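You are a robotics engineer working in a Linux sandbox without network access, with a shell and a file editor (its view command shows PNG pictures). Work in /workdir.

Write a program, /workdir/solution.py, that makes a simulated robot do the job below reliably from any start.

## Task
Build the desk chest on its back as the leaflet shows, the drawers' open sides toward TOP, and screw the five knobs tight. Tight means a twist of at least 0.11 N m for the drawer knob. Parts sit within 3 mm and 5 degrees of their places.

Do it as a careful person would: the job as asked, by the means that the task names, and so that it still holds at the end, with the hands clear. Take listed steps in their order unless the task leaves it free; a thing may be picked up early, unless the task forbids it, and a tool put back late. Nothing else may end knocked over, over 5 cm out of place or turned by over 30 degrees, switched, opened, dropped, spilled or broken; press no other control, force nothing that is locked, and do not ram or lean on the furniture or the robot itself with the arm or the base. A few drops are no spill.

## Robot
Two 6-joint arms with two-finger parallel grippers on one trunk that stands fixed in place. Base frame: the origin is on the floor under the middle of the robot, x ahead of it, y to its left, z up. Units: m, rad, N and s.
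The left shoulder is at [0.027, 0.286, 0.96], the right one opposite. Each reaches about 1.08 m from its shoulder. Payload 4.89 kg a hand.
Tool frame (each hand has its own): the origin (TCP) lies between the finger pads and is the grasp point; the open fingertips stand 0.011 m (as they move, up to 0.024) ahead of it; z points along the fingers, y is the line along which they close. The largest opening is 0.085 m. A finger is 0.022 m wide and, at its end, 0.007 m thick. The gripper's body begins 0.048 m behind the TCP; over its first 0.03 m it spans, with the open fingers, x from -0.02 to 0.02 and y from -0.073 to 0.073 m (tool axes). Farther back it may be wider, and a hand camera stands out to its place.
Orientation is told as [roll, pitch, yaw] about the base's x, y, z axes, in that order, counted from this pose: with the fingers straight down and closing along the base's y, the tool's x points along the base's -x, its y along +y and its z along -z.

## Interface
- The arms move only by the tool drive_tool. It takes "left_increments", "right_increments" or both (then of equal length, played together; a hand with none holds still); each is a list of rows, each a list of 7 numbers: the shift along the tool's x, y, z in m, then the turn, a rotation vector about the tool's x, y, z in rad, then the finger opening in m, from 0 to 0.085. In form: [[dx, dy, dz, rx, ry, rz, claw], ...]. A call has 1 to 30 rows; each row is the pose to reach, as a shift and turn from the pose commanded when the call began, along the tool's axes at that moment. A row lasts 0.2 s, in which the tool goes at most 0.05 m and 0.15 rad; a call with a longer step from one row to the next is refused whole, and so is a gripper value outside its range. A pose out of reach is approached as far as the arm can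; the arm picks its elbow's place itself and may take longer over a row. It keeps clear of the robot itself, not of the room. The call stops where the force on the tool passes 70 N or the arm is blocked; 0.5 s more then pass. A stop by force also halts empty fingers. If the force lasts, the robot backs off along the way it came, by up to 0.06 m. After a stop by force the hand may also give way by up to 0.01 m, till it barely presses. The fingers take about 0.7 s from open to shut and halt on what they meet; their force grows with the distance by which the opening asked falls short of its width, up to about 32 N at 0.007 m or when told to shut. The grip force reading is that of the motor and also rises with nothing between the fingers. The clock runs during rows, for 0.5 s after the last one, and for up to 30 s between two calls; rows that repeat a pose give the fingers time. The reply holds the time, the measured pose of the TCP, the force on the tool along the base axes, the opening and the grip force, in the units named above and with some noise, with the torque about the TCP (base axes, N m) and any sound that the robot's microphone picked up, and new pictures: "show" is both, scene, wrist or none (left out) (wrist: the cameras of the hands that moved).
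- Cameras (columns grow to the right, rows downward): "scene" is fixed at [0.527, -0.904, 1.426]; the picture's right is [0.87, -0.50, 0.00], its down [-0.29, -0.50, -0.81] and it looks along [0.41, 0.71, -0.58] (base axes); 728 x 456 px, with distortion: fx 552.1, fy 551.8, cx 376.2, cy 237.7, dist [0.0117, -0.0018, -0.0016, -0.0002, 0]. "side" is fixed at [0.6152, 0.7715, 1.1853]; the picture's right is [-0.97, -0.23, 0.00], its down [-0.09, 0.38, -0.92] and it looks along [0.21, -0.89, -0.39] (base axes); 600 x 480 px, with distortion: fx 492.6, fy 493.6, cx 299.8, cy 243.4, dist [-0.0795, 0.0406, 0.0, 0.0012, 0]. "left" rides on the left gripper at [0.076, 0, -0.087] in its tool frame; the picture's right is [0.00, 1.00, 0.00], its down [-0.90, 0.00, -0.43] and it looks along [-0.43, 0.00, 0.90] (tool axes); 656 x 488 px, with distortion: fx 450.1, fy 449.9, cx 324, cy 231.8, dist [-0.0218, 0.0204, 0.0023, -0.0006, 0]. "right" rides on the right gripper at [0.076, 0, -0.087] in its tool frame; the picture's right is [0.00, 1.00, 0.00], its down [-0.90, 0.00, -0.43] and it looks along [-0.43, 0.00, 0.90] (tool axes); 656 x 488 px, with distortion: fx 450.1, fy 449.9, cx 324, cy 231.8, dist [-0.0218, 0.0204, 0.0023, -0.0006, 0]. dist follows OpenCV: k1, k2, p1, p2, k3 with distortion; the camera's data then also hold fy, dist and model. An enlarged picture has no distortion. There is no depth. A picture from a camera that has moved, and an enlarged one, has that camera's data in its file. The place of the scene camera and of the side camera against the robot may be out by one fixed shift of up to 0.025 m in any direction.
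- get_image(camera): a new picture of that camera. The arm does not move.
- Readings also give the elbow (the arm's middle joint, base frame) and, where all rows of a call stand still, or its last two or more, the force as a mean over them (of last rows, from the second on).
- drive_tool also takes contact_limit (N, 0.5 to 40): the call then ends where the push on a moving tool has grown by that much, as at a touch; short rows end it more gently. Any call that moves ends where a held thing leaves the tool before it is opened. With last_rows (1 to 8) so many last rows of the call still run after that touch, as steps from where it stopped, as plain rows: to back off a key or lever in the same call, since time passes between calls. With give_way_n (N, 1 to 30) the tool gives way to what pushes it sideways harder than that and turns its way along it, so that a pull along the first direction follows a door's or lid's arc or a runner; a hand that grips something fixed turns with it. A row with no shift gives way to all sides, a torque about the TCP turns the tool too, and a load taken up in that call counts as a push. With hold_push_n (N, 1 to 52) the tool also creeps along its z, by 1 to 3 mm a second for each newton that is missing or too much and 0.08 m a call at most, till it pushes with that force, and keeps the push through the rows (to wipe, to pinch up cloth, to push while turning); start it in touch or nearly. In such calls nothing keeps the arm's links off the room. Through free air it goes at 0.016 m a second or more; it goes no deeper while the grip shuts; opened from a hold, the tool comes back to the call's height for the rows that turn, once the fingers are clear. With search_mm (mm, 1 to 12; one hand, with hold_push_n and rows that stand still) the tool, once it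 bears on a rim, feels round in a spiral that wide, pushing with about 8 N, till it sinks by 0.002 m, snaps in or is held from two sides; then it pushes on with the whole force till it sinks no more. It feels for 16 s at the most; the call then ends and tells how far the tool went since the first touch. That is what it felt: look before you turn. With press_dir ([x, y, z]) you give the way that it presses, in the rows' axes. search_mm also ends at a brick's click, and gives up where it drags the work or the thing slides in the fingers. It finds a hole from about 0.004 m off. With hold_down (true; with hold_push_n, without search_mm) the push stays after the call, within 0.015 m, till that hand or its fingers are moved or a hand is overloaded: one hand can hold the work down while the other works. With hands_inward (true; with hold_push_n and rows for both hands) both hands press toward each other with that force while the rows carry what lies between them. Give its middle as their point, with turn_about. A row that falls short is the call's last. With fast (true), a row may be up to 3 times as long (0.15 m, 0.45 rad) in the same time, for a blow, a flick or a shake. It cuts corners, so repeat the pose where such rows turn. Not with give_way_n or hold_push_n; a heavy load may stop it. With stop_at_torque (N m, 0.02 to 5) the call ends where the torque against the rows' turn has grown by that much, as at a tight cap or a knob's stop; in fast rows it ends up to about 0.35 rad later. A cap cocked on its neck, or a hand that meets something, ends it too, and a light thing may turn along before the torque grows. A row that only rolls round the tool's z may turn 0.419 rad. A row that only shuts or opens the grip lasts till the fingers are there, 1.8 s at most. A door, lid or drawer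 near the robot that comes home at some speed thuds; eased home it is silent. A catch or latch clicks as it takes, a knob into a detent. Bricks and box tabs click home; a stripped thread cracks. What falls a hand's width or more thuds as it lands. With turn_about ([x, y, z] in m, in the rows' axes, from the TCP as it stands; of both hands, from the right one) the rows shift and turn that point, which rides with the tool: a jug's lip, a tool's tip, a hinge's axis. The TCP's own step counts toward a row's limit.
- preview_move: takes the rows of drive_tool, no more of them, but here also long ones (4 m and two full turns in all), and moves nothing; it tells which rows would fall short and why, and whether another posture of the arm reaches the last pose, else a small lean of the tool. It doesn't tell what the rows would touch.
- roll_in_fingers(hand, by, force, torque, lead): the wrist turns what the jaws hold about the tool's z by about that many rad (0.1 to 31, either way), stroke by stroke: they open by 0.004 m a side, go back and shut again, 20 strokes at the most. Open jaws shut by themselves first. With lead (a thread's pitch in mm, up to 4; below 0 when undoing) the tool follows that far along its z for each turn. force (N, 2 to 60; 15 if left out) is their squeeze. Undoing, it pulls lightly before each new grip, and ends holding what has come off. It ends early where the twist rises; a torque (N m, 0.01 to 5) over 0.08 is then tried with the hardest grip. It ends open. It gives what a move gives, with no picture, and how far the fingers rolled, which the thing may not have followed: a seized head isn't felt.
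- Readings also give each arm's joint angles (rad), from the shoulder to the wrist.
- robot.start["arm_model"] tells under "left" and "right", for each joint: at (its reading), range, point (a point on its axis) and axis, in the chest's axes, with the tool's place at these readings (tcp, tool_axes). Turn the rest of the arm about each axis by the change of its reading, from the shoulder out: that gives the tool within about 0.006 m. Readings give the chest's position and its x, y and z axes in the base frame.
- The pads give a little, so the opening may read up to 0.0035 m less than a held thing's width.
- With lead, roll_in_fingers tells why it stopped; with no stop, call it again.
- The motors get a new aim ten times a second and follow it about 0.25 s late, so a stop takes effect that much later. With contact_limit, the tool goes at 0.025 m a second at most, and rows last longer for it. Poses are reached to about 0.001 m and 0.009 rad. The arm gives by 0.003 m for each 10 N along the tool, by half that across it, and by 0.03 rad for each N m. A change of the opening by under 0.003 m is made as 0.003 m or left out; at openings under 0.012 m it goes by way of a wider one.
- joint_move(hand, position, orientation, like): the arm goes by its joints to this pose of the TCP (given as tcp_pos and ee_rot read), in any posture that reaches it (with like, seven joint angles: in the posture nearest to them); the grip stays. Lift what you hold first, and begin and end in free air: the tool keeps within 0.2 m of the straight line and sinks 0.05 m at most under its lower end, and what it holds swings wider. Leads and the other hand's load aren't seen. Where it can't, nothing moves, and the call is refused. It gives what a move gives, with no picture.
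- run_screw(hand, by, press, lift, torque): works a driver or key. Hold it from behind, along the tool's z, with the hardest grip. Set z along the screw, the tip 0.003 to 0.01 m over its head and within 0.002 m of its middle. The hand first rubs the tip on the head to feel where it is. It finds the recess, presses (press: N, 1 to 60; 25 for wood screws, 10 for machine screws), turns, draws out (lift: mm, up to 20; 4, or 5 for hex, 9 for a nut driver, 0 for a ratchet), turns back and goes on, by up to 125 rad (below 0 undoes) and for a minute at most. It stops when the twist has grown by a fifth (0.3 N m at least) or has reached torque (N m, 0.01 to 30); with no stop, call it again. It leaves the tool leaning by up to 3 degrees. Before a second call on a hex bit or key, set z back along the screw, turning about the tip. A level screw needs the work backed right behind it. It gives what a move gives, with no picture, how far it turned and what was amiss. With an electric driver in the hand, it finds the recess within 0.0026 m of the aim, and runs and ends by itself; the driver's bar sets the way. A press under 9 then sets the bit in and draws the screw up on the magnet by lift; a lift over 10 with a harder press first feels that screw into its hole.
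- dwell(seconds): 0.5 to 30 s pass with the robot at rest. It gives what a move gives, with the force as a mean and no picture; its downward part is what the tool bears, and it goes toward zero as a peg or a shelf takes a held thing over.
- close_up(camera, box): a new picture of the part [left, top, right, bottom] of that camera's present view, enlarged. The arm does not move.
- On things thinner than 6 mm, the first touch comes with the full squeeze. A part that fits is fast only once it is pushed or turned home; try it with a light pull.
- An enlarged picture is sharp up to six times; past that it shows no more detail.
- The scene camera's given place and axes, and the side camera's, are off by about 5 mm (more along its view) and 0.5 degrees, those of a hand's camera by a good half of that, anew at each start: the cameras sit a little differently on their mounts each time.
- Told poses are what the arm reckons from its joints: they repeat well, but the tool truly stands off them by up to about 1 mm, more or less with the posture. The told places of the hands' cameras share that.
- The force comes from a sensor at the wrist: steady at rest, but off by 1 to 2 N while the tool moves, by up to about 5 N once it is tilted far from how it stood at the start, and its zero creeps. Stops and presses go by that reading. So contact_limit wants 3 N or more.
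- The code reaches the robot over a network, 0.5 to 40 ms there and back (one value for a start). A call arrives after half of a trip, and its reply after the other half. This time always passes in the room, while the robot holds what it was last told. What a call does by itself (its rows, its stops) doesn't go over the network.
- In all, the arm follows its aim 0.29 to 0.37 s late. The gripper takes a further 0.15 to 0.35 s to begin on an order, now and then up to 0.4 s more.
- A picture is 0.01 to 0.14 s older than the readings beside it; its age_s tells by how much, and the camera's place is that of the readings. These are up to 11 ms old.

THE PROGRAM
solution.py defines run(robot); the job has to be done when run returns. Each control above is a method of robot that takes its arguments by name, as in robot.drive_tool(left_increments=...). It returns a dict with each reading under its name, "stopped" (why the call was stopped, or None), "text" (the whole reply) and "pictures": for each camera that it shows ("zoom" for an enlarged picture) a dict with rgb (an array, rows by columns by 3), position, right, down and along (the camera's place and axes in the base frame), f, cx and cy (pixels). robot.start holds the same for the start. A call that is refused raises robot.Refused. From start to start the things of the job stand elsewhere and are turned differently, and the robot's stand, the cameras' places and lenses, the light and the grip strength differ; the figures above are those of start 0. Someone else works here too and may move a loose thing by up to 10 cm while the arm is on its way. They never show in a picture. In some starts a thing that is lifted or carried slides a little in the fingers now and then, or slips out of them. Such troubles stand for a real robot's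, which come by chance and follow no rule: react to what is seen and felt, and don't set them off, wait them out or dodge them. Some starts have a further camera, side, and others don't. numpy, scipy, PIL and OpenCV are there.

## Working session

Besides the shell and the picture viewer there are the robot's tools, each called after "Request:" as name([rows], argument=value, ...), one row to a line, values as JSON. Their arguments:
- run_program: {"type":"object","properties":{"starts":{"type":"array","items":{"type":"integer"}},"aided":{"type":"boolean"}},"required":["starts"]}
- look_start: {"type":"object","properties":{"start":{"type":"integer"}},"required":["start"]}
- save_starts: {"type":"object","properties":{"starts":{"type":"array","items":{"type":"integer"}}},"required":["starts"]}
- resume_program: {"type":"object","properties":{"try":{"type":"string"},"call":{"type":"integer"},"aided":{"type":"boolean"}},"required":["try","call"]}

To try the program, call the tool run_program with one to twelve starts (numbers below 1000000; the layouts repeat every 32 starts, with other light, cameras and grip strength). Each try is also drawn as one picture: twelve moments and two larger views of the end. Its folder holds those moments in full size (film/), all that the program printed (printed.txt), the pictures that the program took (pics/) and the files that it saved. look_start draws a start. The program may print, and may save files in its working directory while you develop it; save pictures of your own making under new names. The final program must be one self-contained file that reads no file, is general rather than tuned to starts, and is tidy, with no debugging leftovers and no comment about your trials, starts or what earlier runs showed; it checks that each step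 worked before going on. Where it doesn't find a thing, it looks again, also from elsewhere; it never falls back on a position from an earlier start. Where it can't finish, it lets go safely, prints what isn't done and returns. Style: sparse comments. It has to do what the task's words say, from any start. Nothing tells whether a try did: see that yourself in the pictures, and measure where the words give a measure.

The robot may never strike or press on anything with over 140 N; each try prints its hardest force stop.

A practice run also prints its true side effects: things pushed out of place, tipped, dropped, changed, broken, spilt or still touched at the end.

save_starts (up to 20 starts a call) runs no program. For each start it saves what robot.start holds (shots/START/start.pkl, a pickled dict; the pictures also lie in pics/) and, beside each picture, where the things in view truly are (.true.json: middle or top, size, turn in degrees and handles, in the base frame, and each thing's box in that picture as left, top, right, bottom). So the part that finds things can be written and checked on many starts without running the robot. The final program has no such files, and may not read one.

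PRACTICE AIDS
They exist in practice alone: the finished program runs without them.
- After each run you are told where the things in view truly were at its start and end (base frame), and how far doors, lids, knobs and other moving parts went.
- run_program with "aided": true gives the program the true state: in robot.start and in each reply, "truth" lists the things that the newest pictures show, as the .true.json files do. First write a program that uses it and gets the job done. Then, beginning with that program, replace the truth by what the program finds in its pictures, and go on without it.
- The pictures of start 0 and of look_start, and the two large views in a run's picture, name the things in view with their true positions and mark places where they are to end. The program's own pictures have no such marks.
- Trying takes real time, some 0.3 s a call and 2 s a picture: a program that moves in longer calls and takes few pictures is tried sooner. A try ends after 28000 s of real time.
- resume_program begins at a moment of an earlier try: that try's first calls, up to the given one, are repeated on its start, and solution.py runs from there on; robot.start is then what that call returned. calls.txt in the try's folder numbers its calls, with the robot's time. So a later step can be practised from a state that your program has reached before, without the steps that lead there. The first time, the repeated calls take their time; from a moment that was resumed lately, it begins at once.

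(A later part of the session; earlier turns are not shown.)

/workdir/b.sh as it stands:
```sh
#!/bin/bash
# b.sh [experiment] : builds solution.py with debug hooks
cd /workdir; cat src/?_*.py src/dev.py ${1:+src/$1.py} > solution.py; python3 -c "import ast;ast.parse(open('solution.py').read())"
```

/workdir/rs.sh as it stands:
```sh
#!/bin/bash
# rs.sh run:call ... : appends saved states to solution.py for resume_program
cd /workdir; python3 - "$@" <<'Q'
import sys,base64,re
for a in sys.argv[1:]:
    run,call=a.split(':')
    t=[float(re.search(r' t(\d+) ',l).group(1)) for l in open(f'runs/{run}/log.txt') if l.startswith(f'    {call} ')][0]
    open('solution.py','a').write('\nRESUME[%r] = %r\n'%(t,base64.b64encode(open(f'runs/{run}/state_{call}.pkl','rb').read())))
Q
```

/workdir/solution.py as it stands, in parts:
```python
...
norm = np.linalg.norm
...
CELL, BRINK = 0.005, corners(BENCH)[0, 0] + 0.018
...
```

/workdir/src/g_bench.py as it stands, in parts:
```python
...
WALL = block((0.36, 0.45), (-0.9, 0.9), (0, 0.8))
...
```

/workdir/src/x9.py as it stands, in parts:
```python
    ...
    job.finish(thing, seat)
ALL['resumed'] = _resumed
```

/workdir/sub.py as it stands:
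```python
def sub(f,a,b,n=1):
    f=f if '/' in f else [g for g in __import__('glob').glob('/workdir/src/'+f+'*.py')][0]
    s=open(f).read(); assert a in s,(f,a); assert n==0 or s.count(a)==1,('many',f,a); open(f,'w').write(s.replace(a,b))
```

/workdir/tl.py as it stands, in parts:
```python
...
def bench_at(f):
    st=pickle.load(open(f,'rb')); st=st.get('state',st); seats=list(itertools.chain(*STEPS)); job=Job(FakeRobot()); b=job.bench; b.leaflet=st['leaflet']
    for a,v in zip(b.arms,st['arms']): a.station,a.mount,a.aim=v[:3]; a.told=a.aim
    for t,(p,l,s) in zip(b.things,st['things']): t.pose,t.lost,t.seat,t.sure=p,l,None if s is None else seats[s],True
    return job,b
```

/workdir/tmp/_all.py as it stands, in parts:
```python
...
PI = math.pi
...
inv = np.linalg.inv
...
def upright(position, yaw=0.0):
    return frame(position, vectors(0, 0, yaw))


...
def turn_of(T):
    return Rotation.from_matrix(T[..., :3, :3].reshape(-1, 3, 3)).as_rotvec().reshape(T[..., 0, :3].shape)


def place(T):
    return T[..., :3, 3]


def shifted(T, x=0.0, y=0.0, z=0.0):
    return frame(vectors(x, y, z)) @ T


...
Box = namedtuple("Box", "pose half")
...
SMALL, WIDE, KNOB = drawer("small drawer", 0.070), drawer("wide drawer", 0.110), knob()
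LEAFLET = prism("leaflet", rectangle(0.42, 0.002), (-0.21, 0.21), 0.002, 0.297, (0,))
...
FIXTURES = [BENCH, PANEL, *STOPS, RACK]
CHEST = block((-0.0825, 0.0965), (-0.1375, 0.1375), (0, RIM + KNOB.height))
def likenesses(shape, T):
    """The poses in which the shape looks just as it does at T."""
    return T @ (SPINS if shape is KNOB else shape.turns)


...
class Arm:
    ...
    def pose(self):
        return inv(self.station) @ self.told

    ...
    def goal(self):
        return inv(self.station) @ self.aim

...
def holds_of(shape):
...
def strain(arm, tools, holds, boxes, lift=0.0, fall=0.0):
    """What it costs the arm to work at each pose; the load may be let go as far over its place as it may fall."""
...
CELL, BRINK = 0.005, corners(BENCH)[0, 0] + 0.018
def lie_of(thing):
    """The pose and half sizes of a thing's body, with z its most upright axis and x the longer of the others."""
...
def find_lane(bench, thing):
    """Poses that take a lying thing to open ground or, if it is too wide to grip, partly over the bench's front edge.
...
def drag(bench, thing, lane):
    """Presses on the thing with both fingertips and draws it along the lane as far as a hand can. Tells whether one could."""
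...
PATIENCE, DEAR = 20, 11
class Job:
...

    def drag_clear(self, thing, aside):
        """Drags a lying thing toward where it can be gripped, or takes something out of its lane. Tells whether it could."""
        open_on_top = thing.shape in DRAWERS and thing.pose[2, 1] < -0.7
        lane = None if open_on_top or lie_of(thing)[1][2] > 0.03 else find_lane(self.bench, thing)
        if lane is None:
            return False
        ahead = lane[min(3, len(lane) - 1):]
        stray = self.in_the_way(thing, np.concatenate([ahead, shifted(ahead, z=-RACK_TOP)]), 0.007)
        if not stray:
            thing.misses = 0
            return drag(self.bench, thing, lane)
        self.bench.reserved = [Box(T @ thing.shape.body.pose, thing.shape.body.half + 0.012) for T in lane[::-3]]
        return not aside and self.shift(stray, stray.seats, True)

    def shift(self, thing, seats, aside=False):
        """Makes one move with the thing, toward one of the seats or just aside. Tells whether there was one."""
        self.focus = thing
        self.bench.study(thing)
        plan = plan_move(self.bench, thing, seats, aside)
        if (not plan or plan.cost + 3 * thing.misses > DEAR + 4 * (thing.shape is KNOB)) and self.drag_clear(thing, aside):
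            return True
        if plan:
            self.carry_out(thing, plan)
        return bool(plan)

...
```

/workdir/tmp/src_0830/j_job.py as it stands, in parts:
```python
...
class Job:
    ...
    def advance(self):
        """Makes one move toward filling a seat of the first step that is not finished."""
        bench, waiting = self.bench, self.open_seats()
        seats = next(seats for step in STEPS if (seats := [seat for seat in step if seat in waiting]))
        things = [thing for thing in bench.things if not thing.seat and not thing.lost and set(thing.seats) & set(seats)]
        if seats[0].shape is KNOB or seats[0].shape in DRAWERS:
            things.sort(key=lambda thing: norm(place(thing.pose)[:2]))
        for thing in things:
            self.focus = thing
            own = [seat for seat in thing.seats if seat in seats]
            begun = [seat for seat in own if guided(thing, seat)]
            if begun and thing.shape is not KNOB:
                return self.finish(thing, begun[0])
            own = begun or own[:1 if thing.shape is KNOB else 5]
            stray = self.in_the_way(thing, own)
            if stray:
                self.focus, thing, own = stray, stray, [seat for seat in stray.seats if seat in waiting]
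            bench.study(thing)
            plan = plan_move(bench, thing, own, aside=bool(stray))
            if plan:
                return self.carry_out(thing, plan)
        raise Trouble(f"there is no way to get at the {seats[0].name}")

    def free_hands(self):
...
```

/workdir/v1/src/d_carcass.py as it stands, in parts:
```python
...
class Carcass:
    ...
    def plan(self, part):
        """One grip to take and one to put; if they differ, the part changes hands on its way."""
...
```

```bash
cd /workdir && cat src/f_plan.py src/i_drag.py
```

```text
# ---------------------------------------------------------------- holds and plans

PAD = table(np.linspace(-0.009, 0.009, 5), 0, -np.arange(0.0015, 0.036, 0.004))
THROAT = table(np.linspace(-0.018, 0.018, 7), 0, -0.041)  # what reaches so far between wide-open fingers bears on their links
QUARTER_TURNS = frame(turn=PI / 2 * np.array([0 * X, X, -X, Y, -Y, 2 * X]))
EXTRA_MOVE, LIFT = 1.0, 0.018

Grip = namedtuple("Grip", "arm pose hold width tool")
Plan = namedtuple("Plan", "cost take put seat", defaults=(None,))


class Holds(namedtuple("Holds", "pose width lever cost")):
    """Poses of the tool on a shape; the lever leads from the pads to the shape's middle, in the tool's axes."""

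    def some(self, index):
        return Holds(*(field[index] for field in self))

    def varied(self, costs, count):
        """The cheapest holds, none much like another."""
        costs, chosen = costs.copy(), []
        while len(chosen) < count and costs.min() < np.inf:
            chosen.append(costs.argmin())
            costs[norm(self.pose - self.pose[chosen[-1]], axis=1) @ (2, 0, 6, 60) < 1] = np.inf
        return np.array(chosen, int)


def holds_at(poses, width, touches, costs):
    levers = -np.einsum("...j,...jk->...k", touches, poses[:, :3, :3])
    return Holds(poses, np.full(len(poses), width), levers, costs + np.zeros(len(poses)))


def pinches(shape, box, axis):
    """The holds with the pads on the two faces of the box that lie across the axis."""
    axes = box.pose.copy()
    axes[:3, :3] = np.roll(axes[:3, :3], 1 - axis, 1)
    half = np.roll(box.half, 1 - axis)
    width, steps = 2 * half[1], np.clip(half / 5, 0.002, 0.02)
    u, v = (step * np.arange(-n, n + 1) for step, n in zip(steps[::2], ((half + 0.008) // steps)[::2]))
    u, v, angle, flip = table(u, v, np.arange(48) * PI / 24, (0, PI)).T
    tips = axes @ frame(vectors(u, 0, v), vectors(0, angle, 0)) @ upright(0 * Z, flip)
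    centres, radii = hand_balls(width, SLACK)
    tips = tips[clearance(carry(backed(tips, fingertip(width)), centres), radii, shape.solids, 0.01) > 0.002]
    touching = [clearance(carry(tips, PAD + way * (half[1] - 0.001) * Y)[..., None, :], 0, shape.solids, 0.001) < 0
                for way in (-1, 1)]
    share = np.sqrt(touching[0].mean(1) * touching[1].mean(1))
    keep = (share > 0.06) & ((width < 0.06) | (clearance(carry(tips, THROAT), 0.004, [shape.body]) > 0))
    weights = (touching[0] | touching[1])[keep, :, None]
    touches = np.sum(carry(tips[keep], PAD) * weights, 1) / weights.sum(1)
    return holds_at(backed(tips[keep], fingertip(width)), width, touches, 0.15 / share[keep] + 0.5 * (box is not shape.body))


def stud_holds():
    """A corner of each pad on the stud of a drawer."""
    yaw, pitch = table(np.arange(24) * PI / 12, np.r_[-11:-3, 4:12] / 10).T
    corner = vectors(0.0025 * (1 / np.tan(pitch) - np.tan(pitch)), 0, DRAWER_HEIGHT / 2 + 0.001)
    poses = upright(0 * Z, yaw) @ tool(corner, 0, pitch) @ frame(vectors(0.011 * np.sign(pitch), 0, -fingertip(0.006)))
    return holds_at(poses, 0.006, DRAWER_HEIGHT / 2 * Z, 2)


def knob_holds():
    """Holds on the head; those that cost less than 0.4 are deep and central enough to screw with."""
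    pitch, height, aside, bite = table(np.arange(-31, 32) / 10, (0.0035, 0.0015), (-0.003, 0, 0.003),
                                       (0.004, 0.006, 0.0085, 0.011)).T
    poses = tool(height[:, None] * Z, 0, pitch) @ frame(vectors(aside, 0, bite - fingertip(KNOB_WIDTH)))
    return holds_at(poses, KNOB_WIDTH, 0.0035 * Z, 60 * (0.011 - bite) + 0.5 * ((aside != 0) | (height < 0.003)))


@lru_cache
def holds_of(shape):
    if shape is KNOB:
        return knob_holds()
    groups = [pinches(shape, shape.body, axis) for axis in range(3) if 2 * shape.body.half[axis] < OPEN - SLACK]
    if shape in DRAWERS:
        groups += [pinches(shape, wall, wall.half.argmin()) for wall in shape.solids[:-1] if wall.half.argmin() != 1]
        groups.append(stud_holds())
    return Holds(*map(np.concatenate, zip(*groups)))


def effort(tools, levers, room):
    """The cost of a tilted hand, a low camera, a load off its middle and little room."""
    overhang = norm(np.einsum("...jk,...k->...j", tools[..., :2, :3], levers), axis=-1)
    tilt = np.arccos(np.clip(-tools[..., 2, 2], -1, 1))
    costs = tilt ** 2 + np.minimum(tools[..., 2, 0], 0) ** 2 + 150 * overhang ** 2 + 0.0012 / np.clip(room, 0.001, 0.02)
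    return np.where(room > 0.0012, costs, np.inf)


@lru_cache
def rests_of(shape):
    """The poses in which the shape can be set down, and what each hold costs in each of them on an open bench."""
    holds, poses, costs = holds_of(shape), [], []
    centres, radii = hand_balls(holds.width, SLACK)
    for turn in QUARTER_TURNS:
        size = abs(turn[:3, :3]) @ shape.body.half
        T = shifted(turn, z=size[2])
        if size[2] < 12 * size.min() and min(corners(box)[:, 2].min() for box in shape.boxes(T)) > -0.001:
            tools = T @ holds.pose
            room = np.min(carry(tools, centres)[..., 2] - radii, 1)
            poses.append(T)
            costs.append(effort(tools, holds.lever, room * (tools[:, 2, 2] < -0.25)) + 0.04 * size[2] / size.min())
    return np.array(poses), np.array(costs)


def raised(tools, by):
    return shifted(tools, z=np.maximum(by, 0.16 - tools[..., 2, 3]))


def leaning(tools, lean):
    """The tool's poses on a board that is tipped toward the robot, to be within reach."""
    tipped = frame(turn=-lean * Y) @ tools
    tipped[..., :3, 3] = place(tools) - 0.04 * lean * X
    return tipped


def strain(arm, tools, holds, boxes, lift=0.0, fall=0.0):
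    """What it costs the arm to work at each pose; the load may be let go as far over its place as it may fall."""
    costs = np.full(tools.shape[:-2], np.inf)
    at = np.array(np.nonzero(tools[..., 2, 2] < 0.1))
    T = tools[tuple(at)]
    spare = np.minimum.reduce([arm.spare(T), arm.spare(raised(backed(T), 0)), arm.spare(shifted(T, z=lift))])
    at, T, spare = at[:, spare > 0.005], T[spare > 0.005], spare[spare > 0.005]
    centres, radii = arm.balls(T, holds.width[at[-1]], SLACK)
    rise = headroom(centres, radii, boxes, 0.003, 0.004, fall) if fall > 0.004 else np.zeros(len(T))
    room = clearance(centres + rise[:, None, None] * Z, radii, boxes, 0.02) * (rise <= fall)
    shun = sum(3 * (norm(T - tried, axis=1) @ (1, 0, 3, 50) < 1) for tried in arm.failed)
    costs[tuple(at)] = effort(T, holds.lever[at[-1]], room) + 0.004 / spare + 0.02 * arm.posture(T)[1] ** 2 + 8 * rise + shun
    return costs


def approach(grip, boxes):
    """The pose behind a grip to which the open hand can come straight down."""
    poses = np.array([backed(grip.tool, by) for by in (0.05, 0.06, 0.07, 0.08)])
    room = grip.arm.room(shifted(poses[:, None], z=np.arange(0, 0.15, 0.01)), grip.width, boxes, 0.02).min(1)
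    return poses[np.argmax(np.minimum(room, 0.007) - (grip.arm.spare(poses) < 0.002))]


def ready(shape, T):
    """Drawers and knobs go in only from where they stand upright, as only then are they seen well enough."""
    return T[..., 2, 2] > (0.97 if shape is KNOB or shape in DRAWERS else -2)


class Planner:
    """Chooses how to get a thing into one of the seats: at once, or by way of a free spot."""

    def __init__(self, bench, thing, seats):
        self.bench, self.thing, self.seats = bench, thing, seats
        self.shape, self.holds, self.boxes = thing.shape, holds_of(thing.shape), bench.boxes(thing)
        self.takes = {arm: self.ways_to_take(arm) for arm in bench.arms}
        self.puts = {arm: np.array([self.put_costs(arm, seat) + 0.3 * rank for rank, seat in enumerate(seats)])
                     for arm in bench.arms}

    def ways_to_take(self, arm):
        """For each hold: the cost, the thing's pose in the likeness that suits best, and the tool's pose."""
        poses = likenesses(self.shape, self.thing.pose)
        tools = poses[:, None] @ self.holds.pose
        turned_over = 0.5 * (np.arange(len(poses))[:, None] > 0) * (self.shape is not KNOB)
        costs = strain(arm, tools, self.holds, self.boxes, 0.04) + turned_over
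        if self.shape in BOARDS and abs(self.thing.pose[0, 1]) > 0.95:
            for lean in np.arange(0.04, 0.3, 0.03):
                if costs.min() > 2 + 20 * lean:
                    tipped = leaning(poses[:, None] @ self.holds.pose, lean)
                    others = strain(arm, tipped, self.holds, self.boxes, 0.04) + turned_over + 20 * lean
                    tools[others < costs], costs = tipped[others < costs], np.minimum(others, costs)
        best = costs.argmin(0), np.arange(costs.shape[1])
        return costs[best] + self.holds.cost, poses[best[0]], tools[best]

    def put_costs(self, arm, seat):
        if self.shape is not KNOB:
            tools = seat.pose @ self.holds.pose
            costs = strain(arm, tools, self.holds, self.boxes, self.shape.guide + 0.025, self.shape.guide / 3)
            slack_grip = 160 * self.shape.body.half.max() * self.holds.cost ** 2
            return np.where((tools[:, 2, 2] < -0.4) & (self.holds.width > 0.008), costs + slack_grip, np.inf)
        costs = np.full(len(self.holds.cost), np.inf)
        for k in np.nonzero((self.holds.cost < 0.4) & (self.holds.pose[:, 2, 2] < -0.69) & (self.holds.pose[:, 0, 2] >= 0))[0]:
            low, high = sweep(arm, seat.pose, self.holds.pose[k], self.boxes)
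            if high - low > 1.2:
                costs[k] = 1.5 / (high - low) + 20 * self.holds.pose[k, 0, 2] ** 2  # a tilted hand feels the twist poorly
        return costs

    def take(self, arm, k):
        _, poses, tools = self.takes[arm]
        return Grip(arm, poses[k], self.holds.pose[k], self.holds.width[k], tools[k])

    def grip_at(self, arm, k, pose):
        return Grip(arm, pose, self.holds.pose[k], self.holds.width[k], pose @ self.holds.pose[k])

    def strain_at(self, arm, poses, chosen):
        return strain(arm, poses[:, None] @ self.holds.pose[chosen], self.holds.some(chosen), self.boxes, 0.04)

    def direct(self):
        for arm in self.bench.arms:
            costs = self.takes[arm][0] + self.puts[arm]
            n, k = np.unravel_index(costs.argmin(), costs.shape)
            if self.thing.sure and ready(self.shape, self.thing.pose):
                yield Plan(costs[n, k], self.take(arm, k), self.grip_at(arm, k, self.seats[n].pose), self.seats[n])

    def by_way_of_bench(self):
        holds, (rests, rest_costs) = self.holds, rests_of(self.shape)
        puts = {arm: costs.min(0) + holds.cost for arm, costs in self.puts.items()}
        to_come = np.full(len(rests), 20.0)

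        def onward(n, put):
            """What it costs to go on from a rest with each hold: into the seat or by another rest."""
            others = np.delete(rest_costs + to_come[:, None], n, 0).min(0) + holds.cost + EXTRA_MOVE
            return np.minimum(others, put) if ready(self.shape, rests[n]) else others

        for n in 4 * list(range(len(rests))):
            to_come[n] = min(20, np.min(rest_costs[n] + onward(n, np.minimum(*puts.values()))))
        options = [(self.takes[arm][0] + rest_costs[n] + to_come[n], arm, n) for arm in puts for n in range(len(rests))]
        for hoped, arm, n in sorted(options, key=lambda option: option[0].min())[:4]:
            first = holds.varied(hoped, 5)
            poses, costs = self.bench.free_spots(self.thing, rests[n])
            if not len(first) or not len(poses):
                continue
            costs = costs[:, None] + self.strain_at(arm, poses, first) + self.takes[arm][0][first]
            poses, costs = poses[costs.min(1) < np.inf], costs[costs.min(1) < np.inf]
            after = np.full(len(poses), 30.0)
            for other, put in puts.items():
                later = onward(n, put)
                second = holds.varied(rest_costs[n] + later, 8)
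                if len(second):
                    after = np.minimum(after, np.min(self.strain_at(other, poses, second) + later[second], 1))
            if len(poses):
                costs += after[:, None] + EXTRA_MOVE
                spot, k = np.unravel_index(costs.argmin(), costs.shape)
                yield Plan(costs[spot, k], self.take(arm, first[k]), self.grip_at(arm, first[k], poses[spot]))

    def passable(self, plan):
        """Whether the hand has a way to the thing, and on with it."""
        take, arm = plan.take, plan.take.arm
        over = shifted(plan.put.pose, z=0.025 + self.shape.guide * bool(plan.seat))
        if self.shape is KNOB and plan.seat:
            over = upright(place(over), arm.heading(place(over)))
        load = carry(inv(take.hold), self.shape.core)
        if (arm.route(arm.goal, approach(take, self.bench.boxes()), self.bench.boxes()) is None or
                arm.route(shifted(take.tool, z=LIFT), over @ take.hold, self.boxes, load, take.width) is None):
            arm.failed.append(take.tool)
            return False
        return True

    def best(self, aside=False):
        plans = [] if aside else list(self.direct())
        if not any(plan.cost < 4 for plan in plans):
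            plans += self.by_way_of_bench()
        return min((plan for plan in plans if plan.cost < np.inf), key=lambda plan: plan.cost, default=None)


def plan_move(bench, thing, seats, aside):
    for _ in range(6):
        planner = Planner(bench, thing, seats)
        plan = planner.best(aside)
        if plan is None or planner.passable(plan):
            return plan
    return None


def hemmed_in(bench, thing):
    """Whether the chest, once built, would keep the hands from a loose thing."""
    holds, fixed = holds_of(thing.shape), FIXTURES + LEAFLET.boxes(bench.leaflet)
    tools = likenesses(thing.shape, thing.pose)[:, None] @ holds.pose
    now, later = (min(np.min(strain(arm, tools, holds, boxes, 0.04) + holds.cost) for arm in bench.arms)
                  for boxes in (fixed, fixed + [CHEST]))
    return later > now + 2


def sweep(arm, seat, hold, boxes):
    """The widest range of yaws through which the hand can turn a knob that sits there."""
    yaws = arm.heading(place(seat)) + np.arange(-2.55, 2.56, 0.15)
    tools = upright(place(seat), yaws) @ hold
    in_reach = np.minimum(arm.spare(tools), arm.spare(shifted(tools, z=0.03))) > 0.01
    free = in_reach & (arm.room(tools, KNOB_WIDTH, boxes, SLACK) > 0.002)
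    run = max((list(run) for able, run in itertools.groupby(range(len(yaws)), free.__getitem__) if able), key=len, default=[0])
    return yaws[run[0]], yaws[run[-1]]


# ---------------------------------------------------------------- dragging what can't be gripped

CELL, BRINK = 0.005, corners(BENCH)[0, 0] + 0.018


def lie_of(thing):
    """The pose and half sizes of a thing's body, with z its most upright axis and x the longer of the others."""
    body = thing.pose @ thing.shape.body.pose
    up = abs(body[2, :3]).argmax()
    long = np.argmax(thing.shape.body.half * (np.arange(3) != up))
    x, z = body[:3, long], body[:3, up] * np.sign(body[2, up])
    lie = np.r_[np.c_[x, np.cross(z, x), z, place(body)], [[0, 0, 0, 1]]]
    return lie, thing.shape.body.half[[long, 3 - long - up, up]]


def relief(grid, boxes):
    """The height of the highest box over each point of the grid."""
    return np.max([np.maximum(100 - 100 * ray_hits(box, 100 * Z, grid - 100 * Z), 0) for box in boxes], 0).astype(np.float32)


def find_lane(bench, thing):
    """Poses that take a lying thing to open ground or, if it is too wide to grip, partly over the bench's front edge.

    The lane goes up no step and down no high one, and meets loose things only where it has to. None if there is no lane.
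    """
    lie, half = lie_of(thing)
    heading, wide = math.atan2(lie[1, 0], lie[0, 0]), 2 * half[1] > OPEN - SLACK
    extent = abs(upright(0 * Z, -heading) @ lie)[:2, :3] @ half
    grid = level_grid((BRINK + 0.22, lie[1, 3], 0), (0.36, 0.48), CELL)
    yaws, inner = np.arange(-26, 27) * 0.06, np.s_[26:-26:2, 26:-26:2]

    def under(boxes, margin):
        heights, spots = relief(grid, boxes), level_grid(0 * Z, 0.17, CELL)
        masks = (np.all(abs(carry(upright(0 * Z, -heading - yaw), spots)[..., :2]) < extent + margin, -1) for yaw in yaws)
        return np.array([cv2.dilate(heights, np.uint8(mask))[inner] for mask in masks])

    built = [box for other in bench.things if other.seat for box in other.shape.boxes(other.pose)]
    fixed = FIXTURES + [WALL] + LEAFLET.boxes(bench.leaflet) + built
    level, near = under(fixed, -0.002), under(bench.boxes(thing), 0.012 if wide else 0.04)
    spots, nodes = grid[inner], np.arange(level.size).reshape(level.shape)
    toll = 1 + 30 * np.sqrt(near) + 4 * (spots[..., 0] < -0.21) + 20 * (abs(spots[..., 1]) > 0.52)
    if wide:
        off_middle = abs(carry(bench.left.station, spots)[..., 1]) > 0.13  # right before the trunk no hand can lie level
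        at_brink = (abs(spots[..., 0] - BRINK) < CELL) & (norm(spots - place(lie), axis=-1) > 0.04)
        goal = (under(fixed, 0.012) < 0.001) & at_brink & off_middle
    else:
        goal = (near < 0.001) & (abs(spots[..., 0] + 0.1) < 0.1)
    moves = np.array([move for move in itertools.product((-1, 0, 1), repeat=3) if any(move[1:])])
    here = nodes[1:-1, 1:-1, 1:-1].reshape(-1, 1).repeat(len(moves), 1)
    there = here + moves @ nodes.strides // nodes.itemsize
    downhill = (level.flat[there] < level.flat[here] + 0.002) & (level.flat[there] > level.flat[here] - 0.03)
    tolls = toll.flat[there] * norm(moves * (2, 1, 1), axis=1)
    graph = csr_matrix((tolls[downhill], (here[downhill], there[downhill])), (nodes.size,) * 2)
    start = nodes[abs(yaws).argmin()].flat[norm(spots - place(lie), axis=-1).argmin()]
    costs, before = dijkstra(graph, indices=start, return_predecessors=True)
    way = [np.argmin(np.where(goal.ravel(), costs, np.inf))]
    while before[way[0]] >= 0:
        way.insert(0, before[way[0]])
    if len(way) < 2 or not goal.flat[way[-1]]:
        return None
    k, i, j = np.unravel_index(way, nodes.shape)
    return upright(spots[i, j], yaws[k]) @ shifted(thing.pose, *-place(lie)[:2])


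def drag(bench, thing, lane):
    """Presses on the thing with both fingertips and draws it along the lane as far as a hand can. Tells whether one could."""
    (lie, half), boxes = lie_of(thing), bench.boxes(thing)
    yaw, pitch = table(np.arange(24) * PI / 12, np.arange(-4, 5) / 4).T
    gaps = np.clip(2 / np.maximum(abs(np.sin(yaw)) / half[0], abs(np.cos(yaw)) / half[1]) - 0.04, 0, 0.078)
    tools = lie @ tool(vectors(0, 0, half[2] + 0.011 * abs(np.sin(pitch))), yaw, pitch) @ frame(vectors(0, 0, -fingertip(gaps)))
    paths, options = (lane[:28] @ inv(thing.pose))[:, None] @ tools, []
    for arm in bench.arms:
        free = (arm.spare(paths) > 0.01) & (arm.room(paths, gaps, boxes) > 0.002) & (arm.spare(raised(paths, 0.04)) > 0.01)
        counts = np.cumprod(free, 0).sum(0)
        k = np.argmax(counts + 20 * gaps - pitch ** 2 - 0.1 * abs(arm.posture(tools)[1]))
        options.append((counts[k], arm.spare(tools[k]), k, arm))
    count, _, k, arm = max(options, key=lambda option: option[:2])
    if count < 2:
        return False
    bench.clear_for(arm).travel(shifted(tools[k], z=0.03), bench.boxes(), claw=gaps[k], stay=2)
    thing.lost = True
    if arm.move(shifted(tools[k], z=-0.012), step=0.004, contact_limit=6):
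        path = shifted(paths[np.r_[0, :count, count - 1], k], z=arm.goal[2, 3] - tools[k, 2, 3])
        arm.drive(path, hold_push_n=10, press_dir=(-arm.goal[2, :3]).tolist())
        arm.grip(gaps[k] + 0.006)
        thing.pose = lane[count - 1]
    arm.move(shifted(arm.goal, z=0.04), step=0.015)
    bench.find_lost()
    return True
```

```bash
cd /workdir && grep -n "ADVANCE" runs/060_start120/log.txt | sed -n 7,12p; cat > tmp/br.py <<'EOF'
from tl import *
job,b=bench_at(sys.argv[1])
t=b.things[4]; print(t.shape.name,t.pose[:3,3],b.left.station[:3,3])
lie,half=lie_of(t); heading=math.atan2(lie[1,0],lie[0,0]); print('heading',heading)
holds=holds_of(t.shape); print(len(holds.cost))
base=upright(0*Z,-heading)@shifted(t.pose,*-place(lie)[:2])
ys=np.arange(-0.55,0.56,0.05)
print('     ',' '.join('%4d'%(y*100) for y in ys))
boxes=FIXTURES+[WALL]
t0=time.time()
for yaw in np.arange(-6,6)*PI/12:
    row=[]
    for y in ys:
        T=upright((BRINK,y,0),yaw)@base
        tools=likenesses(t.shape,T)[:,None]@holds.pose
        c=min(np.min(strain(a,tools,holds,boxes,0.04)+holds.cost) for a in b.arms)
        row.append('%4.1f'%c if c<99 else '   .')
    print('%5.2f'%yaw,' '.join(row))
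print((time.time()-t0)/12/len(ys))
EOF
PYTHONPATH=.:$PYTHONPATH python3 tmp/br.py $(ls runs/060_start120/state_*.pkl | sort -t_ -k3 -n | tail -1)
```

```text
200:ADVANCE call 230 open 16
233:ADVANCE call 266 open 16
263:ADVANCE call 298 open 16
290:ADVANCE call 330 open 16
316:ADVANCE call 362 open 16
343:ADVANCE call 394 open 16
shelf [-0.2323  0.5489  0.0067] [0.8497 0.0494 0.7395]
heading 0.9623303518582287
5780
       -55  -50  -44  -39  -34  -29  -24  -19  -14   -9   -4    0    5   10   15   20   25   30   35   40   45   50   55
-1.57  3.2  3.5  3.3  3.3  3.2  3.2  3.2  3.2  3.2  3.2  3.2  3.2  3.2  3.2  3.2  3.2  3.2  3.3  3.3  3.5  3.6  3.4  3.2
-1.31  3.3  3.4  3.3  3.2  3.2  3.2  3.2  3.2  3.2  3.2  3.2  3.2  3.2  3.2  3.2  3.2  3.2  3.2  3.3  3.5  4.9  4.3  3.5
-1.05  3.2  3.4  3.3  3.2  3.2  3.2  3.2  3.1  3.1  3.1  3.1  3.1  3.1  3.1  3.1  3.1  3.1  3.2  3.2  3.5    .    .  4.9
-0.79  3.2  3.3  3.6  3.3  3.3  3.2  3.1  3.1  3.1  3.1  3.1  3.1  3.1  3.1  3.1  3.1  3.1  3.1  3.2  3.4    .    .    .
-0.52  3.1  3.3  3.5  3.6  3.6  3.6  3.6  3.6  3.6  3.2  3.1  3.1  3.1  3.1  3.1  3.1  3.1  3.1  3.2  3.4    .    .    .
-0.26  3.1  3.3  3.3  3.3  3.3  3.3  3.3  3.3  3.3  3.6  3.1  3.1  3.1  3.1  3.1  3.1  3.1  3.1  3.2  3.4  4.5    .    .
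 0.00  3.1  3.4  3.2  3.2  3.2  3.2  3.2  3.2  3.2  3.2  3.6  3.1  3.1  3.1  3.1  3.1  3.1  3.1  3.2  3.4  4.1    .    .
 0.26  3.1  3.4  3.2  3.2  3.1  3.1  3.1  3.1  3.1  3.1  3.4  3.3  3.3  3.3  3.3  3.3  3.3  3.3  3.3  3.4  3.9  5.5    .
 0.52  3.3  3.5  3.2  3.2  3.2  3.1  3.1  3.1  3.1  3.1  3.2  3.3  3.6  3.6  3.6  3.6  3.6  3.6  3.6  3.7  4.0  5.1    .
 0.79  3.6  3.5  3.3  3.2  3.2  3.1  3.1  3.1  3.1  3.1  3.2  3.1  3.2  3.2  3.2  3.2  3.3  3.4  3.7  3.7  4.0  5.0    .
 1.05  3.6  3.7  3.3  3.2  3.2  3.2  3.2  3.2  3.2  3.2  3.2  3.2  3.2  3.2  3.2  3.2  3.2  3.2  3.3  3.8  4.0  5.0    .
 1.31  3.8  3.6  3.3  3.3  3.2  3.2  3.2  3.2  3.2  3.2  3.2  3.2  3.2  3.2  3.2  3.2  3.2  3.3  3.3  3.4  4.0  5.0    .
0.0564106581867605
```

```bash
cd /workdir && cat > tmp/e2.py <<'EOF'
from sub import sub
sub('f_','''def hemmed_in(bench, thing):
    """Whether the chest, once built, would keep the hands from a loose thing."""
    holds, fixed = holds_of(thing.shape), FIXTURES + LEAFLET.boxes(bench.leaflet)
    tools = likenesses(thing.shape, thing.pose)[:, None] @ holds.pose
    now, later = (min(np.min(strain(arm, tools, holds, boxes, 0.04) + holds.cost) for arm in bench.arms)
                  for boxes in (fixed, fixed + [CHEST]))
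    return later > now + 2
''','''def grip_cost(bench, shape, T, boxes):
    holds = holds_of(shape)
    tools = likenesses(shape, T)[:, None] @ holds.pose
    return min(np.min(strain(arm, tools, holds, boxes, 0.04) + holds.cost) for arm in bench.arms)


def hemmed_in(bench, thing):
    """Whether the chest, once built, would keep the hands from a loose thing."""
    fixed = FIXTURES + LEAFLET.boxes(bench.leaflet)
    now, later = (grip_cost(bench, thing.shape, thing.pose, boxes) for boxes in (fixed, fixed + [CHEST]))
    return later > now + 2
''')
sub('i_d','''    way = [np.argmin(np.where(goal.ravel(), costs, np.inf))]
    while before[way[0]] >= 0:
        way.insert(0, before[way[0]])
    if len(way) < 2 or not goal.flat[way[-1]]:
        return None
    k, i, j = np.unravel_index(way, nodes.shape)
''','''    ends = nodes[goal & (before.reshape(nodes.shape) >= 0)]
    if not len(ends) or goal.flat[start]:
        return None
    ends = ends[np.argsort(costs[ends])][np.unique(np.geomspace(1, len(ends), 80).astype(int)) - 1]
    k, i, j = np.unravel_index(ends, nodes.shape)
    finals = upright(spots[i, j] + half[2] * Z, heading + yaws[k]) @ inv(lie) @ thing.pose
    way = [next((end for end, T in zip(ends, finals) if grip_cost(bench, thing.shape, T, fixed) < 4.2), ends[0])]
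    while before[way[0]] >= 0:
        way.insert(0, before[way[0]])
    k, i, j = np.unravel_index(way, nodes.shape)
''')
sub('j_','''    def drag_clear(self, thing, aside):''','''    def drag_clear(self, thing, aside, only_way):''')
sub('j_','''        if not stray:
            thing.misses = 0
            return drag(self.bench, thing, lane)
        self.bench.reserved = [Box(T @ thing.shape.body.pose, thing.shape.body.half + 0.012) for T in lane[::-3]]
        return not aside and self.shift(stray, stray.seats, True)
''','''        if stray:
            self.bench.reserved = [Box(T @ thing.shape.body.pose, thing.shape.body.half + 0.012) for T in lane[::-3]]
            cleared = not aside and self.shift(stray, stray.seats, True)
            if cleared or aside or not only_way:
                return cleared
        thing.misses = 0
        return drag(self.bench, thing, lane)
''')
sub('j_','''        if (not plan or plan.cost + 3 * thing.misses > DEAR + 4 * (thing.shape is KNOB)) and self.drag_clear(thing, aside):
''','''        awkward = not plan or plan.cost + 3 * thing.misses > DEAR + 4 * (thing.shape is KNOB)
        if awkward and self.drag_clear(thing, aside, not plan):
''')
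EOF
PYTHONPATH=.:$PYTHONPATH python3 tmp/e2.py; awk 'length>130{print FILENAME": "FNR}' src/?_*.py
cat > tmp/br2.py <<'EOF'
from tl import *
for f,k in [('runs/060_start120/state_266.pkl',4),('runs/060_start120/state_330.pkl',4),('runs/060_start120/state_362.pkl',4)]:
    job,b=bench_at(f); t=b.things[k]; t0=time.time(); lane=find_lane(b,t)
    print(len(lane),place(lane[0]),place(lane[-1]),turn_of(lane[-1]@inv(lane[0])),time.time()-t0)
EOF
PYTHONPATH=.:$PYTHONPATH python3 tmp/br2.py; grep -n ADVANCE runs/060_start206/log.txt | sed -n 6,10p
```

```text
46 [0.168  0.3168 0.0161] [-0.232   0.5968  0.0161] [ 0.    0.   -0.12] 1.8053197860717773
12 [-0.222   0.5085  0.0066] [-0.232   0.6185  0.0066] [ 0.   -0.   -0.06] 1.355759620666504
5 [-0.232   0.547   0.0066] [-0.232   0.587   0.0066] [-0. -0. -0.] 0.6027154922485352
215:ADVANCE call 245 open 17
259:ADVANCE call 293 open 16
285:ADVANCE call 318 open 16
310:ADVANCE call 341 open 16
335:ADVANCE call 364 open 16
```

```bash
cd /workdir && PYTHONPATH=.:$PYTHONPATH python3 - <<'EOF'
from sub import sub
sub('i_d','at_brink = (abs(spots[..., 0] - BRINK) < CELL) & (norm(spots - place(lie), axis=-1) > 0.04)','at_brink = np.all(abs(spots - BRINK * X) < (CELL, 0.56, 1), -1) & (norm(spots - place(lie), axis=-1) > 0.04)')
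EOF
PYTHONPATH=.:$PYTHONPATH python3 tmp/br2.py; ./b.sh x6 && sed -i "s/^ALL\['resumed'\] = _resumed//" solution.py && ./rs.sh 060_start120:330 060_start206:293 && grep -o "^RESUME\[[0-9.]*\]" solution.py
```

```text
44 [0.168  0.3168 0.0161] [-0.232   0.1368  0.0161] [-0.    0.    0.66] 1.8484597206115723
5 [-0.222   0.5085  0.0066] [-0.232   0.5485  0.0066] [ 0. -0. -0.] 1.4734914302825928
5 [-0.232   0.547   0.0066] [-0.232   0.507   0.0066] [ 0.   -0.   -0.06] 0.9005324840545654
RESUME[577.0]
RESUME[526.0]
```

```bash
cd /workdir && PYTHONPATH=.:$PYTHONPATH python3 - <<'EOF'
from sub import sub
sub('i_d','(CELL, 0.56, 1)','(CELL, 0.6, 1)')
sub('i_d','''    way = [next((end for end, T in zip(ends, finals) if grip_cost(bench, thing.shape, T, fixed) < 4.2), ends[0])]
''','''    way = [ends[np.argmin([max(grip_cost(bench, thing.shape, T, fixed), 4) for T in finals]) if wide else 0]]
''')
EOF
PYTHONPATH=.:$PYTHONPATH python3 tmp/br2.py; ./b.sh x6 && sed -i "s/^ALL\['resumed'\] = _resumed//" solution.py && ./rs.sh 060_start120:330 060_start206:293
```

```text
46 [0.168  0.3168 0.0161] [-0.232   0.0968  0.0161] [-0.    0.    0.54] 2.2567126750946045
10 [-0.222   0.5085  0.0066] [-0.232   0.5985  0.0066] [ 0.   -0.    0.06] 1.972876787185669
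6 [-0.232   0.547   0.0066] [-0.232   0.597   0.0066] [-0. -0. -0.] 1.8337059020996094
```

Request:
resume_program(try="060_start120", call=330, aided=true)

```text
start 120: the program ran to its end; ended at 1099 s after 260 calls; force stops 0; side effects: none; picture: runs/061_start120/film.png
truly, at the start (base frame, m): chest side middle [0.74, 0.47, 0.789], turned 90.0 degrees; chest side middle [0.739, 0.415, 0.789], turned -90.0 degrees; chest top middle [0.91, 0.37, 0.787], turned -90.0 degrees; chest shelf middle [0.96, 0.37, 0.787], turned -90.0 degrees; chest floor middle [0.86, 0.37, 0.787], turned -90.0 degrees; drawer divider middle [0.785, 0.36, 0.786], turned -90.0 degrees; drawer divider middle [0.785, 0.308, 0.786], turned -90.0 degrees; drawer divider middle [0.785, 0.256, 0.786], turned -90.0 degrees; chest foot middle [0.69, 0.345, 0.787], turned -90.0 degrees; chest foot middle [0.69, 0.275, 0.787], turned -90.0 degrees; small drawer middle [0.776, -0.195, 0.787], turned 88.0 degrees; small drawer middle [1.082, -0.21, 0.787], turned 111.0 degrees; small drawer middle [0.915, -0.459, 0.787], turned -116.0 degrees; wide drawer middle [0.933, -0.186, 0.787], turned -91.0 degrees; wide drawer middle [0.852, -0.318, 0.787], turned 168.0 degrees; drawer knob middle [0.675, 0.131, 0.751], turned -135.0 degrees
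truly, at the end (base frame, m): chest side middle [0.849, 0.173, 0.79], turned 90.0 degrees; chest side middle [0.849, -0.074, 0.79], turned -90.0 degrees; chest top middle [0.782, 0.05, 0.792], turned -90.0 degrees; chest shelf middle [0.618, 0.554, 0.746], turned -144.0 degrees; chest floor middle [0.908, 0.049, 0.792], turned -90.0 degrees; drawer divider middle [0.785, 0.36, 0.786], turned -90.0 degrees; drawer divider middle [0.785, 0.308, 0.786], turned -90.0 degrees; drawer divider middle [0.785, 0.256, 0.786], turned -90.0 degrees; chest foot middle [0.69, 0.345, 0.787], turned -90.0 degrees; chest foot middle [0.69, 0.275, 0.787], turned -90.0 degrees; small drawer middle [0.776, -0.195, 0.787], turned 88.0 degrees; small drawer middle [1.082, -0.21, 0.787], turned 111.0 degrees; small drawer middle [0.915, -0.459, 0.787], turned -116.0 degrees; wide drawer middle [0.933, -0.186, 0.787], turned -91.0 degrees; wide drawer middle [0.852, -0.318, 0.787], turned 168.0 degrees; drawer knob middle [0.675, 0.131, 0.751], turned -135.0 degrees
Stopped: enough 16
Not done: shelf, right divider, left divider, lower divider, right foot, left foot, drawer 1, drawer 2, drawer 3, drawer 4, drawer 5, knob 1, knob 2, knob 3, knob 4, knob 5
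```

Request:
resume_program(try="060_start206", call=293, aided=true)

```text
start 206: the program ran to its end; ended at 2832 s after 1241 calls; force stops 0; side effects: wc shelf0 on the floor; picture: runs/062_start206/film.png
truly, at the start (base frame, m): chest side middle [0.739, 0.32, 0.789], turned 90.0 degrees; chest side middle [0.739, 0.265, 0.789], turned -90.0 degrees; chest top middle [0.91, 0.22, 0.787], turned -90.0 degrees; chest shelf middle [0.96, 0.22, 0.787], turned -90.0 degrees; chest floor middle [0.86, 0.22, 0.787], turned -90.0 degrees; drawer divider middle [0.785, 0.21, 0.786], turned -90.0 degrees; drawer divider middle [0.785, 0.158, 0.786], turned -90.0 degrees; drawer divider middle [0.785, 0.106, 0.786], turned -90.0 degrees; chest foot middle [0.69, 0.195, 0.787], turned -90.0 degrees; chest foot middle [0.69, 0.125, 0.787], turned -90.0 degrees; small drawer middle [1.012, -0.107, 0.787], turned 29.0 degrees; small drawer middle [0.724, -0.577, 0.787], turned -86.0 degrees; small drawer middle [0.932, -0.651, 0.787], turned -126.0 degrees; wide drawer middle [0.953, -0.366, 0.787], turned -64.0 degrees; wide drawer middle [0.999, -0.504, 0.787], turned -111.0 degrees; drawer knob middle [0.687, -0.177, 0.751], turned -21.0 degrees
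truly, at the end (base frame, m): chest side middle [0.849, 0.023, 0.79], turned 90.0 degrees; chest side middle [0.849, -0.224, 0.79], turned -90.0 degrees; chest top middle [0.197, -0.201, 0.006], turned -144.0 degrees; chest shelf middle [0.845, -0.1, 0.792], turned -90.0 degrees; chest floor middle [0.908, -0.1, 0.792], turned -90.0 degrees; drawer divider middle [0.785, 0.21, 0.786], turned -90.0 degrees; drawer divider middle [0.785, 0.158, 0.786], turned -90.0 degrees; drawer divider middle [0.785, 0.106, 0.786], turned -90.0 degrees; chest foot middle [0.69, 0.195, 0.787], turned -90.0 degrees; chest foot middle [0.69, 0.125, 0.787], turned -90.0 degrees; small drawer middle [1.012, -0.107, 0.787], turned 29.0 degrees; small drawer middle [0.724, -0.577, 0.787], turned -86.0 degrees; small drawer middle [0.932, -0.651, 0.787], turned -126.0 degrees; wide drawer middle [0.953, -0.366, 0.787], turned -64.0 degrees; wide drawer middle [0.999, -0.504, 0.787], turned -111.0 degrees; drawer knob middle [0.663, -0.212, 0.751], turned -15.0 degrees
Trouble: there is no way to get at the top
Trouble: there is no way to get at the top
Trouble: there is no way to get at the top
Not done: top, right divider, left divider, lower divider, right foot, left foot, drawer 1, drawer 2, drawer 3, drawer 4, drawer 5, knob 1, knob 2, knob 3, knob 4, knob 5
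```

```bash
cd /workdir && grep -h "PLAN\|TROUBLE\|LANE\|FORCED\|GUESS\|STILL\|regard\|home" runs/061_*/log.txt runs/062_*/log.txt | cut -c1-170
```

```text
PLAN shelf T[-0.2254  0.5086  0.0065][ 0.93 -1.57 -1.56]  NONE
 LANE 10 T[-0.222   0.5086  0.0065][ 0.93 -1.57 -1.56] T[-0.232   0.5986  0.0065][ 0.97 -1.53 -1.52] 3s
PLAN shelf T[-0.2303  0.5962  0.0061][ 0.97 -1.54 -1.53]  6.51 l w12 tip[-100    0   -8] tilt1.58 -> shelf
PLAN shelf T[-0.2303  0.5962  0.0061][ 0.97 -1.54 -1.53]  9.51 l w12 tip[-100    0   -8] tilt1.58 -> shelf
PLAN shelf T[-0.2303  0.5962  0.0061][ 0.97 -1.54 -1.53]  9.67 l w12 tip[-120    0    0] tilt1.58 -> T[-0.025   0.52    0.0425][0. 0. 0.]
PLAN shelf T[-0.2303  0.5962  0.0061][ 0.97 -1.54 -1.53]  9.91 l w12 tip[-120    0    8] tilt1.58 -> T[-0.025   0.52    0.0425][0.   0.   3.14]
PLAN shelf T[-0.2303  0.5962  0.0061][ 0.97 -1.54 -1.53]  10.14 l w12 tip[-120    0   26] tilt1.58 -> T[-0.025   0.52    0.0425][0. 0. 0.]
PLAN shelf T[-0.2303  0.5962  0.0061][ 0.97 -1.54 -1.53]  12.51 l w12 tip[-100    0   -8] tilt1.58 -> shelf
 LANE 14 T[-0.232   0.5962  0.0061][ 0.97 -1.54 -1.53] T[-0.232   0.5062  0.0061][ 0.72 -1.78 -1.77] 3s
PLAN shelf T[-0.2328  0.5082  0.0069][1.48 0.6  0.6 ]  13.08 r w12 tip[-100    0   17] tilt1.57 -> T[-0.2    -0.2     0.0425][0.   0.   1.57]
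PLAN shelf T[-0.2328  0.5082  0.0069][1.48 0.6  0.6 ]  13.97 r w12 tip[-100    0   17] tilt1.57 -> T[-0.2    -0.16    0.0425][0.   0.   1.57]
PLAN shelf T[-0.2328  0.5082  0.0069][1.48 0.6  0.6 ]  14.66 r w12 tip[-100    0   42] tilt1.57 -> T[-0.2    -0.2     0.0425][0.   0.   1.57]
PLAN shelf T[-0.2328  0.5082  0.0069][1.48 0.6  0.6 ]  16.08 r w12 tip[-100    0   17] tilt1.57 -> T[-0.2    -0.2     0.0425][0.   0.   1.57]
PLAN shelf T[-0.2328  0.5082  0.0069][1.48 0.6  0.6 ]  16.97 r w12 tip[-100    0   17] tilt1.57 -> T[-0.2    -0.16    0.0425][0.   0.   1.57]
PLAN shelf T[-0.2328  0.5082  0.0069][1.48 0.6  0.6 ]  17.66 r w12 tip[-100    0   42] tilt1.57 -> T[-0.2    -0.2     0.0425][0.   0.   1.57]
 LANE 17 T[-0.232   0.5082  0.0069][1.48 0.6  0.6 ] T[-0.232   0.5782  0.0069][1.3  1.05 1.06] 3s
PLAN shelf T[-0.2309  0.574   0.0063][ 1.09 -1.39 -1.39]  NONE
 LANE 14 T[-0.232   0.574   0.0063][ 1.09 -1.39 -1.39] T[-0.232   0.504   0.0063][ 0.78 -1.73 -1.72] 3s
PLAN shelf T[-0.2333  0.5068  0.0062][ 0.76 -1.74 -1.73]  19.80 r w12 tip[-100    0    8] tilt1.57 -> T[-0.2    -0.2     0.0425][0.   0.   1.57]
PLAN shelf T[-0.2333  0.5068  0.0062][ 0.76 -1.74 -1.73]  20.97 r w12 tip[-100    0   34] tilt1.57 -> T[-0.025  -0.44    0.0425][0. 0. 0.]
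 LANE 12 T[-0.232   0.5068  0.0062][ 0.76 -1.74 -1.73] T[-0.232   0.5668  0.0062][ 1.01 -1.49 -1.49] 2s
PLAN shelf T[-0.2315  0.5648  0.0061][1.36 0.91 0.92]  10.51 l w12 tip[-120    0   -8] tilt1.58 -> T[-0.025   0.52    0.0425][0.   0.   3.14]
PLAN shelf T[-0.2315  0.5648  0.0061][1.36 0.91 0.92]  13.51 l w12 tip[-120    0   -8] tilt1.58 -> T[-0.025   0.52    0.0425][0.   0.   3.14]
PLAN shelf T[-0.2315  0.5648  0.0061][1.36 0.91 0.92]  16.51 l w12 tip[-120    0   -8] tilt1.58 -> T[-0.025   0.52    0.0425][0.   0.   3.14]
PLAN shelf T[-0.2315  0.5648  0.0061][1.36 0.91 0.92]  19.40 l w12 tip[-120    0   -8] tilt1.58 -> T[-0.025   0.52    0.0425][0. 0. 0.]
PLAN shelf T[-0.2315  0.5648  0.0061][1.36 0.91 0.92]  19.51 l w12 tip[-120    0   -8] tilt1.58 -> T[-0.025   0.52    0.0425][0.   0.   3.14]
PLAN shelf T[-0.2315  0.5648  0.0061][1.36 0.91 0.92]  22.40 l w12 tip[-120    0   -8] tilt1.58 -> T[-0.025   0.52    0.0425][0. 0. 0.]
 LANE 13 T[-0.232   0.5648  0.0061][1.36 0.91 0.92] T[-0.232   0.5048  0.0061][1.49 0.55 0.55] 3s
PLAN shelf T[-0.2315  0.5069  0.0063][ 0.67 -1.82 -1.81]  14.13 r w12 tip[-100    0   42] tilt1.57 -> T[-0.2    -0.2     0.0425][0.   0.   1.57]
PLAN shelf T[-0.2315  0.5069  0.0063][ 0.67 -1.82 -1.81]  17.13 r w12 tip[-100    0   42] tilt1.57 -> T[-0.2    -0.2     0.0425][0.   0.   1.57]
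PLAN shelf T[-0.2315  0.5069  0.0063][ 0.67 -1.82 -1.81]  19.68 r w12 tip[-100    0   26] tilt1.57 -> T[-0.2    -0.16    0.0425][0.   0.   1.57]
PLAN shelf T[-0.2315  0.5069  0.0063][ 0.67 -1.82 -1.81]  20.13 r w12 tip[-100    0   42] tilt1.57 -> T[-0.2    -0.2     0.0425][0.   0.   1.57]
PLAN shelf T[-0.2315  0.5069  0.0063][ 0.67 -1.82 -1.81]  21.10 r w12 tip[-100    0   42] tilt1.57 -> T[-0.2    -0.2     0.0425][0.   0.   1.57]
PLAN shelf T[-0.2315  0.5069  0.0063][ 0.67 -1.82 -1.81]  22.06 r w12 tip[-100    0   17] tilt1.57 -> T[-0.2    -0.16    0.0425][0.   0.   1.57]
 LANE 16 T[-0.232   0.5069  0.0063][ 0.67 -1.82 -1.81] T[-0.232   0.5769  0.0063][ 1.04 -1.45 -1.44] 3s
PLAN shelf T[-0.2295  0.5722  0.0069][ 1.03 -1.46 -1.46]  21.75 l w12 tip[-120    0    0] tilt1.57 -> T[-0.025   0.52    0.0425][0.   0.   3.14]
PLAN shelf T[-0.2295  0.5722  0.0069][ 1.03 -1.46 -1.46]  24.64 l w12 tip[-120    0    0] tilt1.57 -> T[-0.025   0.52    0.0425][0. 0. 0.]
PLAN shelf T[-0.2295  0.5722  0.0069][ 1.03 -1.46 -1.46]  24.75 l w12 tip[-120    0    0] tilt1.57 -> T[-0.025   0.52    0.0425][0.   0.   3.14]
PLAN shelf T[-0.2295  0.5722  0.0069][ 1.03 -1.46 -1.46]  27.64 l w12 tip[-120    0    0] tilt1.57 -> T[-0.025   0.52    0.0425][0. 0. 0.]
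PLAN shelf T[-0.2295  0.5722  0.0069][ 1.03 -1.46 -1.46]  27.75 l w12 tip[-120    0    0] tilt1.57 -> T[-0.025   0.52    0.0425][0.   0.   3.14]
PLAN shelf T[-0.2295  0.5722  0.0069][ 1.03 -1.46 -1.46]  30.64 l w12 tip[-120    0    0] tilt1.57 -> T[-0.025   0.52    0.0425][0. 0. 0.]
 LANE 16 T[-0.232   0.5722  0.0069][ 1.03 -1.46 -1.46] T[-0.232   0.5022  0.0069][ 0.6  -1.87 -1.86] 3s
PLAN top T[-0.184   0.0162  0.0193][ 1.23 -1.13 -0.97]  NONE
 LANE 6 T[-0.182   0.0162  0.0193][ 1.23 -1.13 -0.97] T[-0.232  -0.0338  0.0193][ 1.23 -1.13 -0.97] 3s
PLAN knob T[-0.1616 -0.0775  0.0119][ 0.  -0.   0.3] aside NONE
 LANE 14 T[-0.162  -0.0775  0.0119][ 0.  -0.   0.3] T[-0.102  -0.2075  0.0119][ 0.  -0.   0.3] 0s
TROUBLE there is no way to get at the top
TROUBLE there is no way to get at the top
TROUBLE there is no way to get at the top
```

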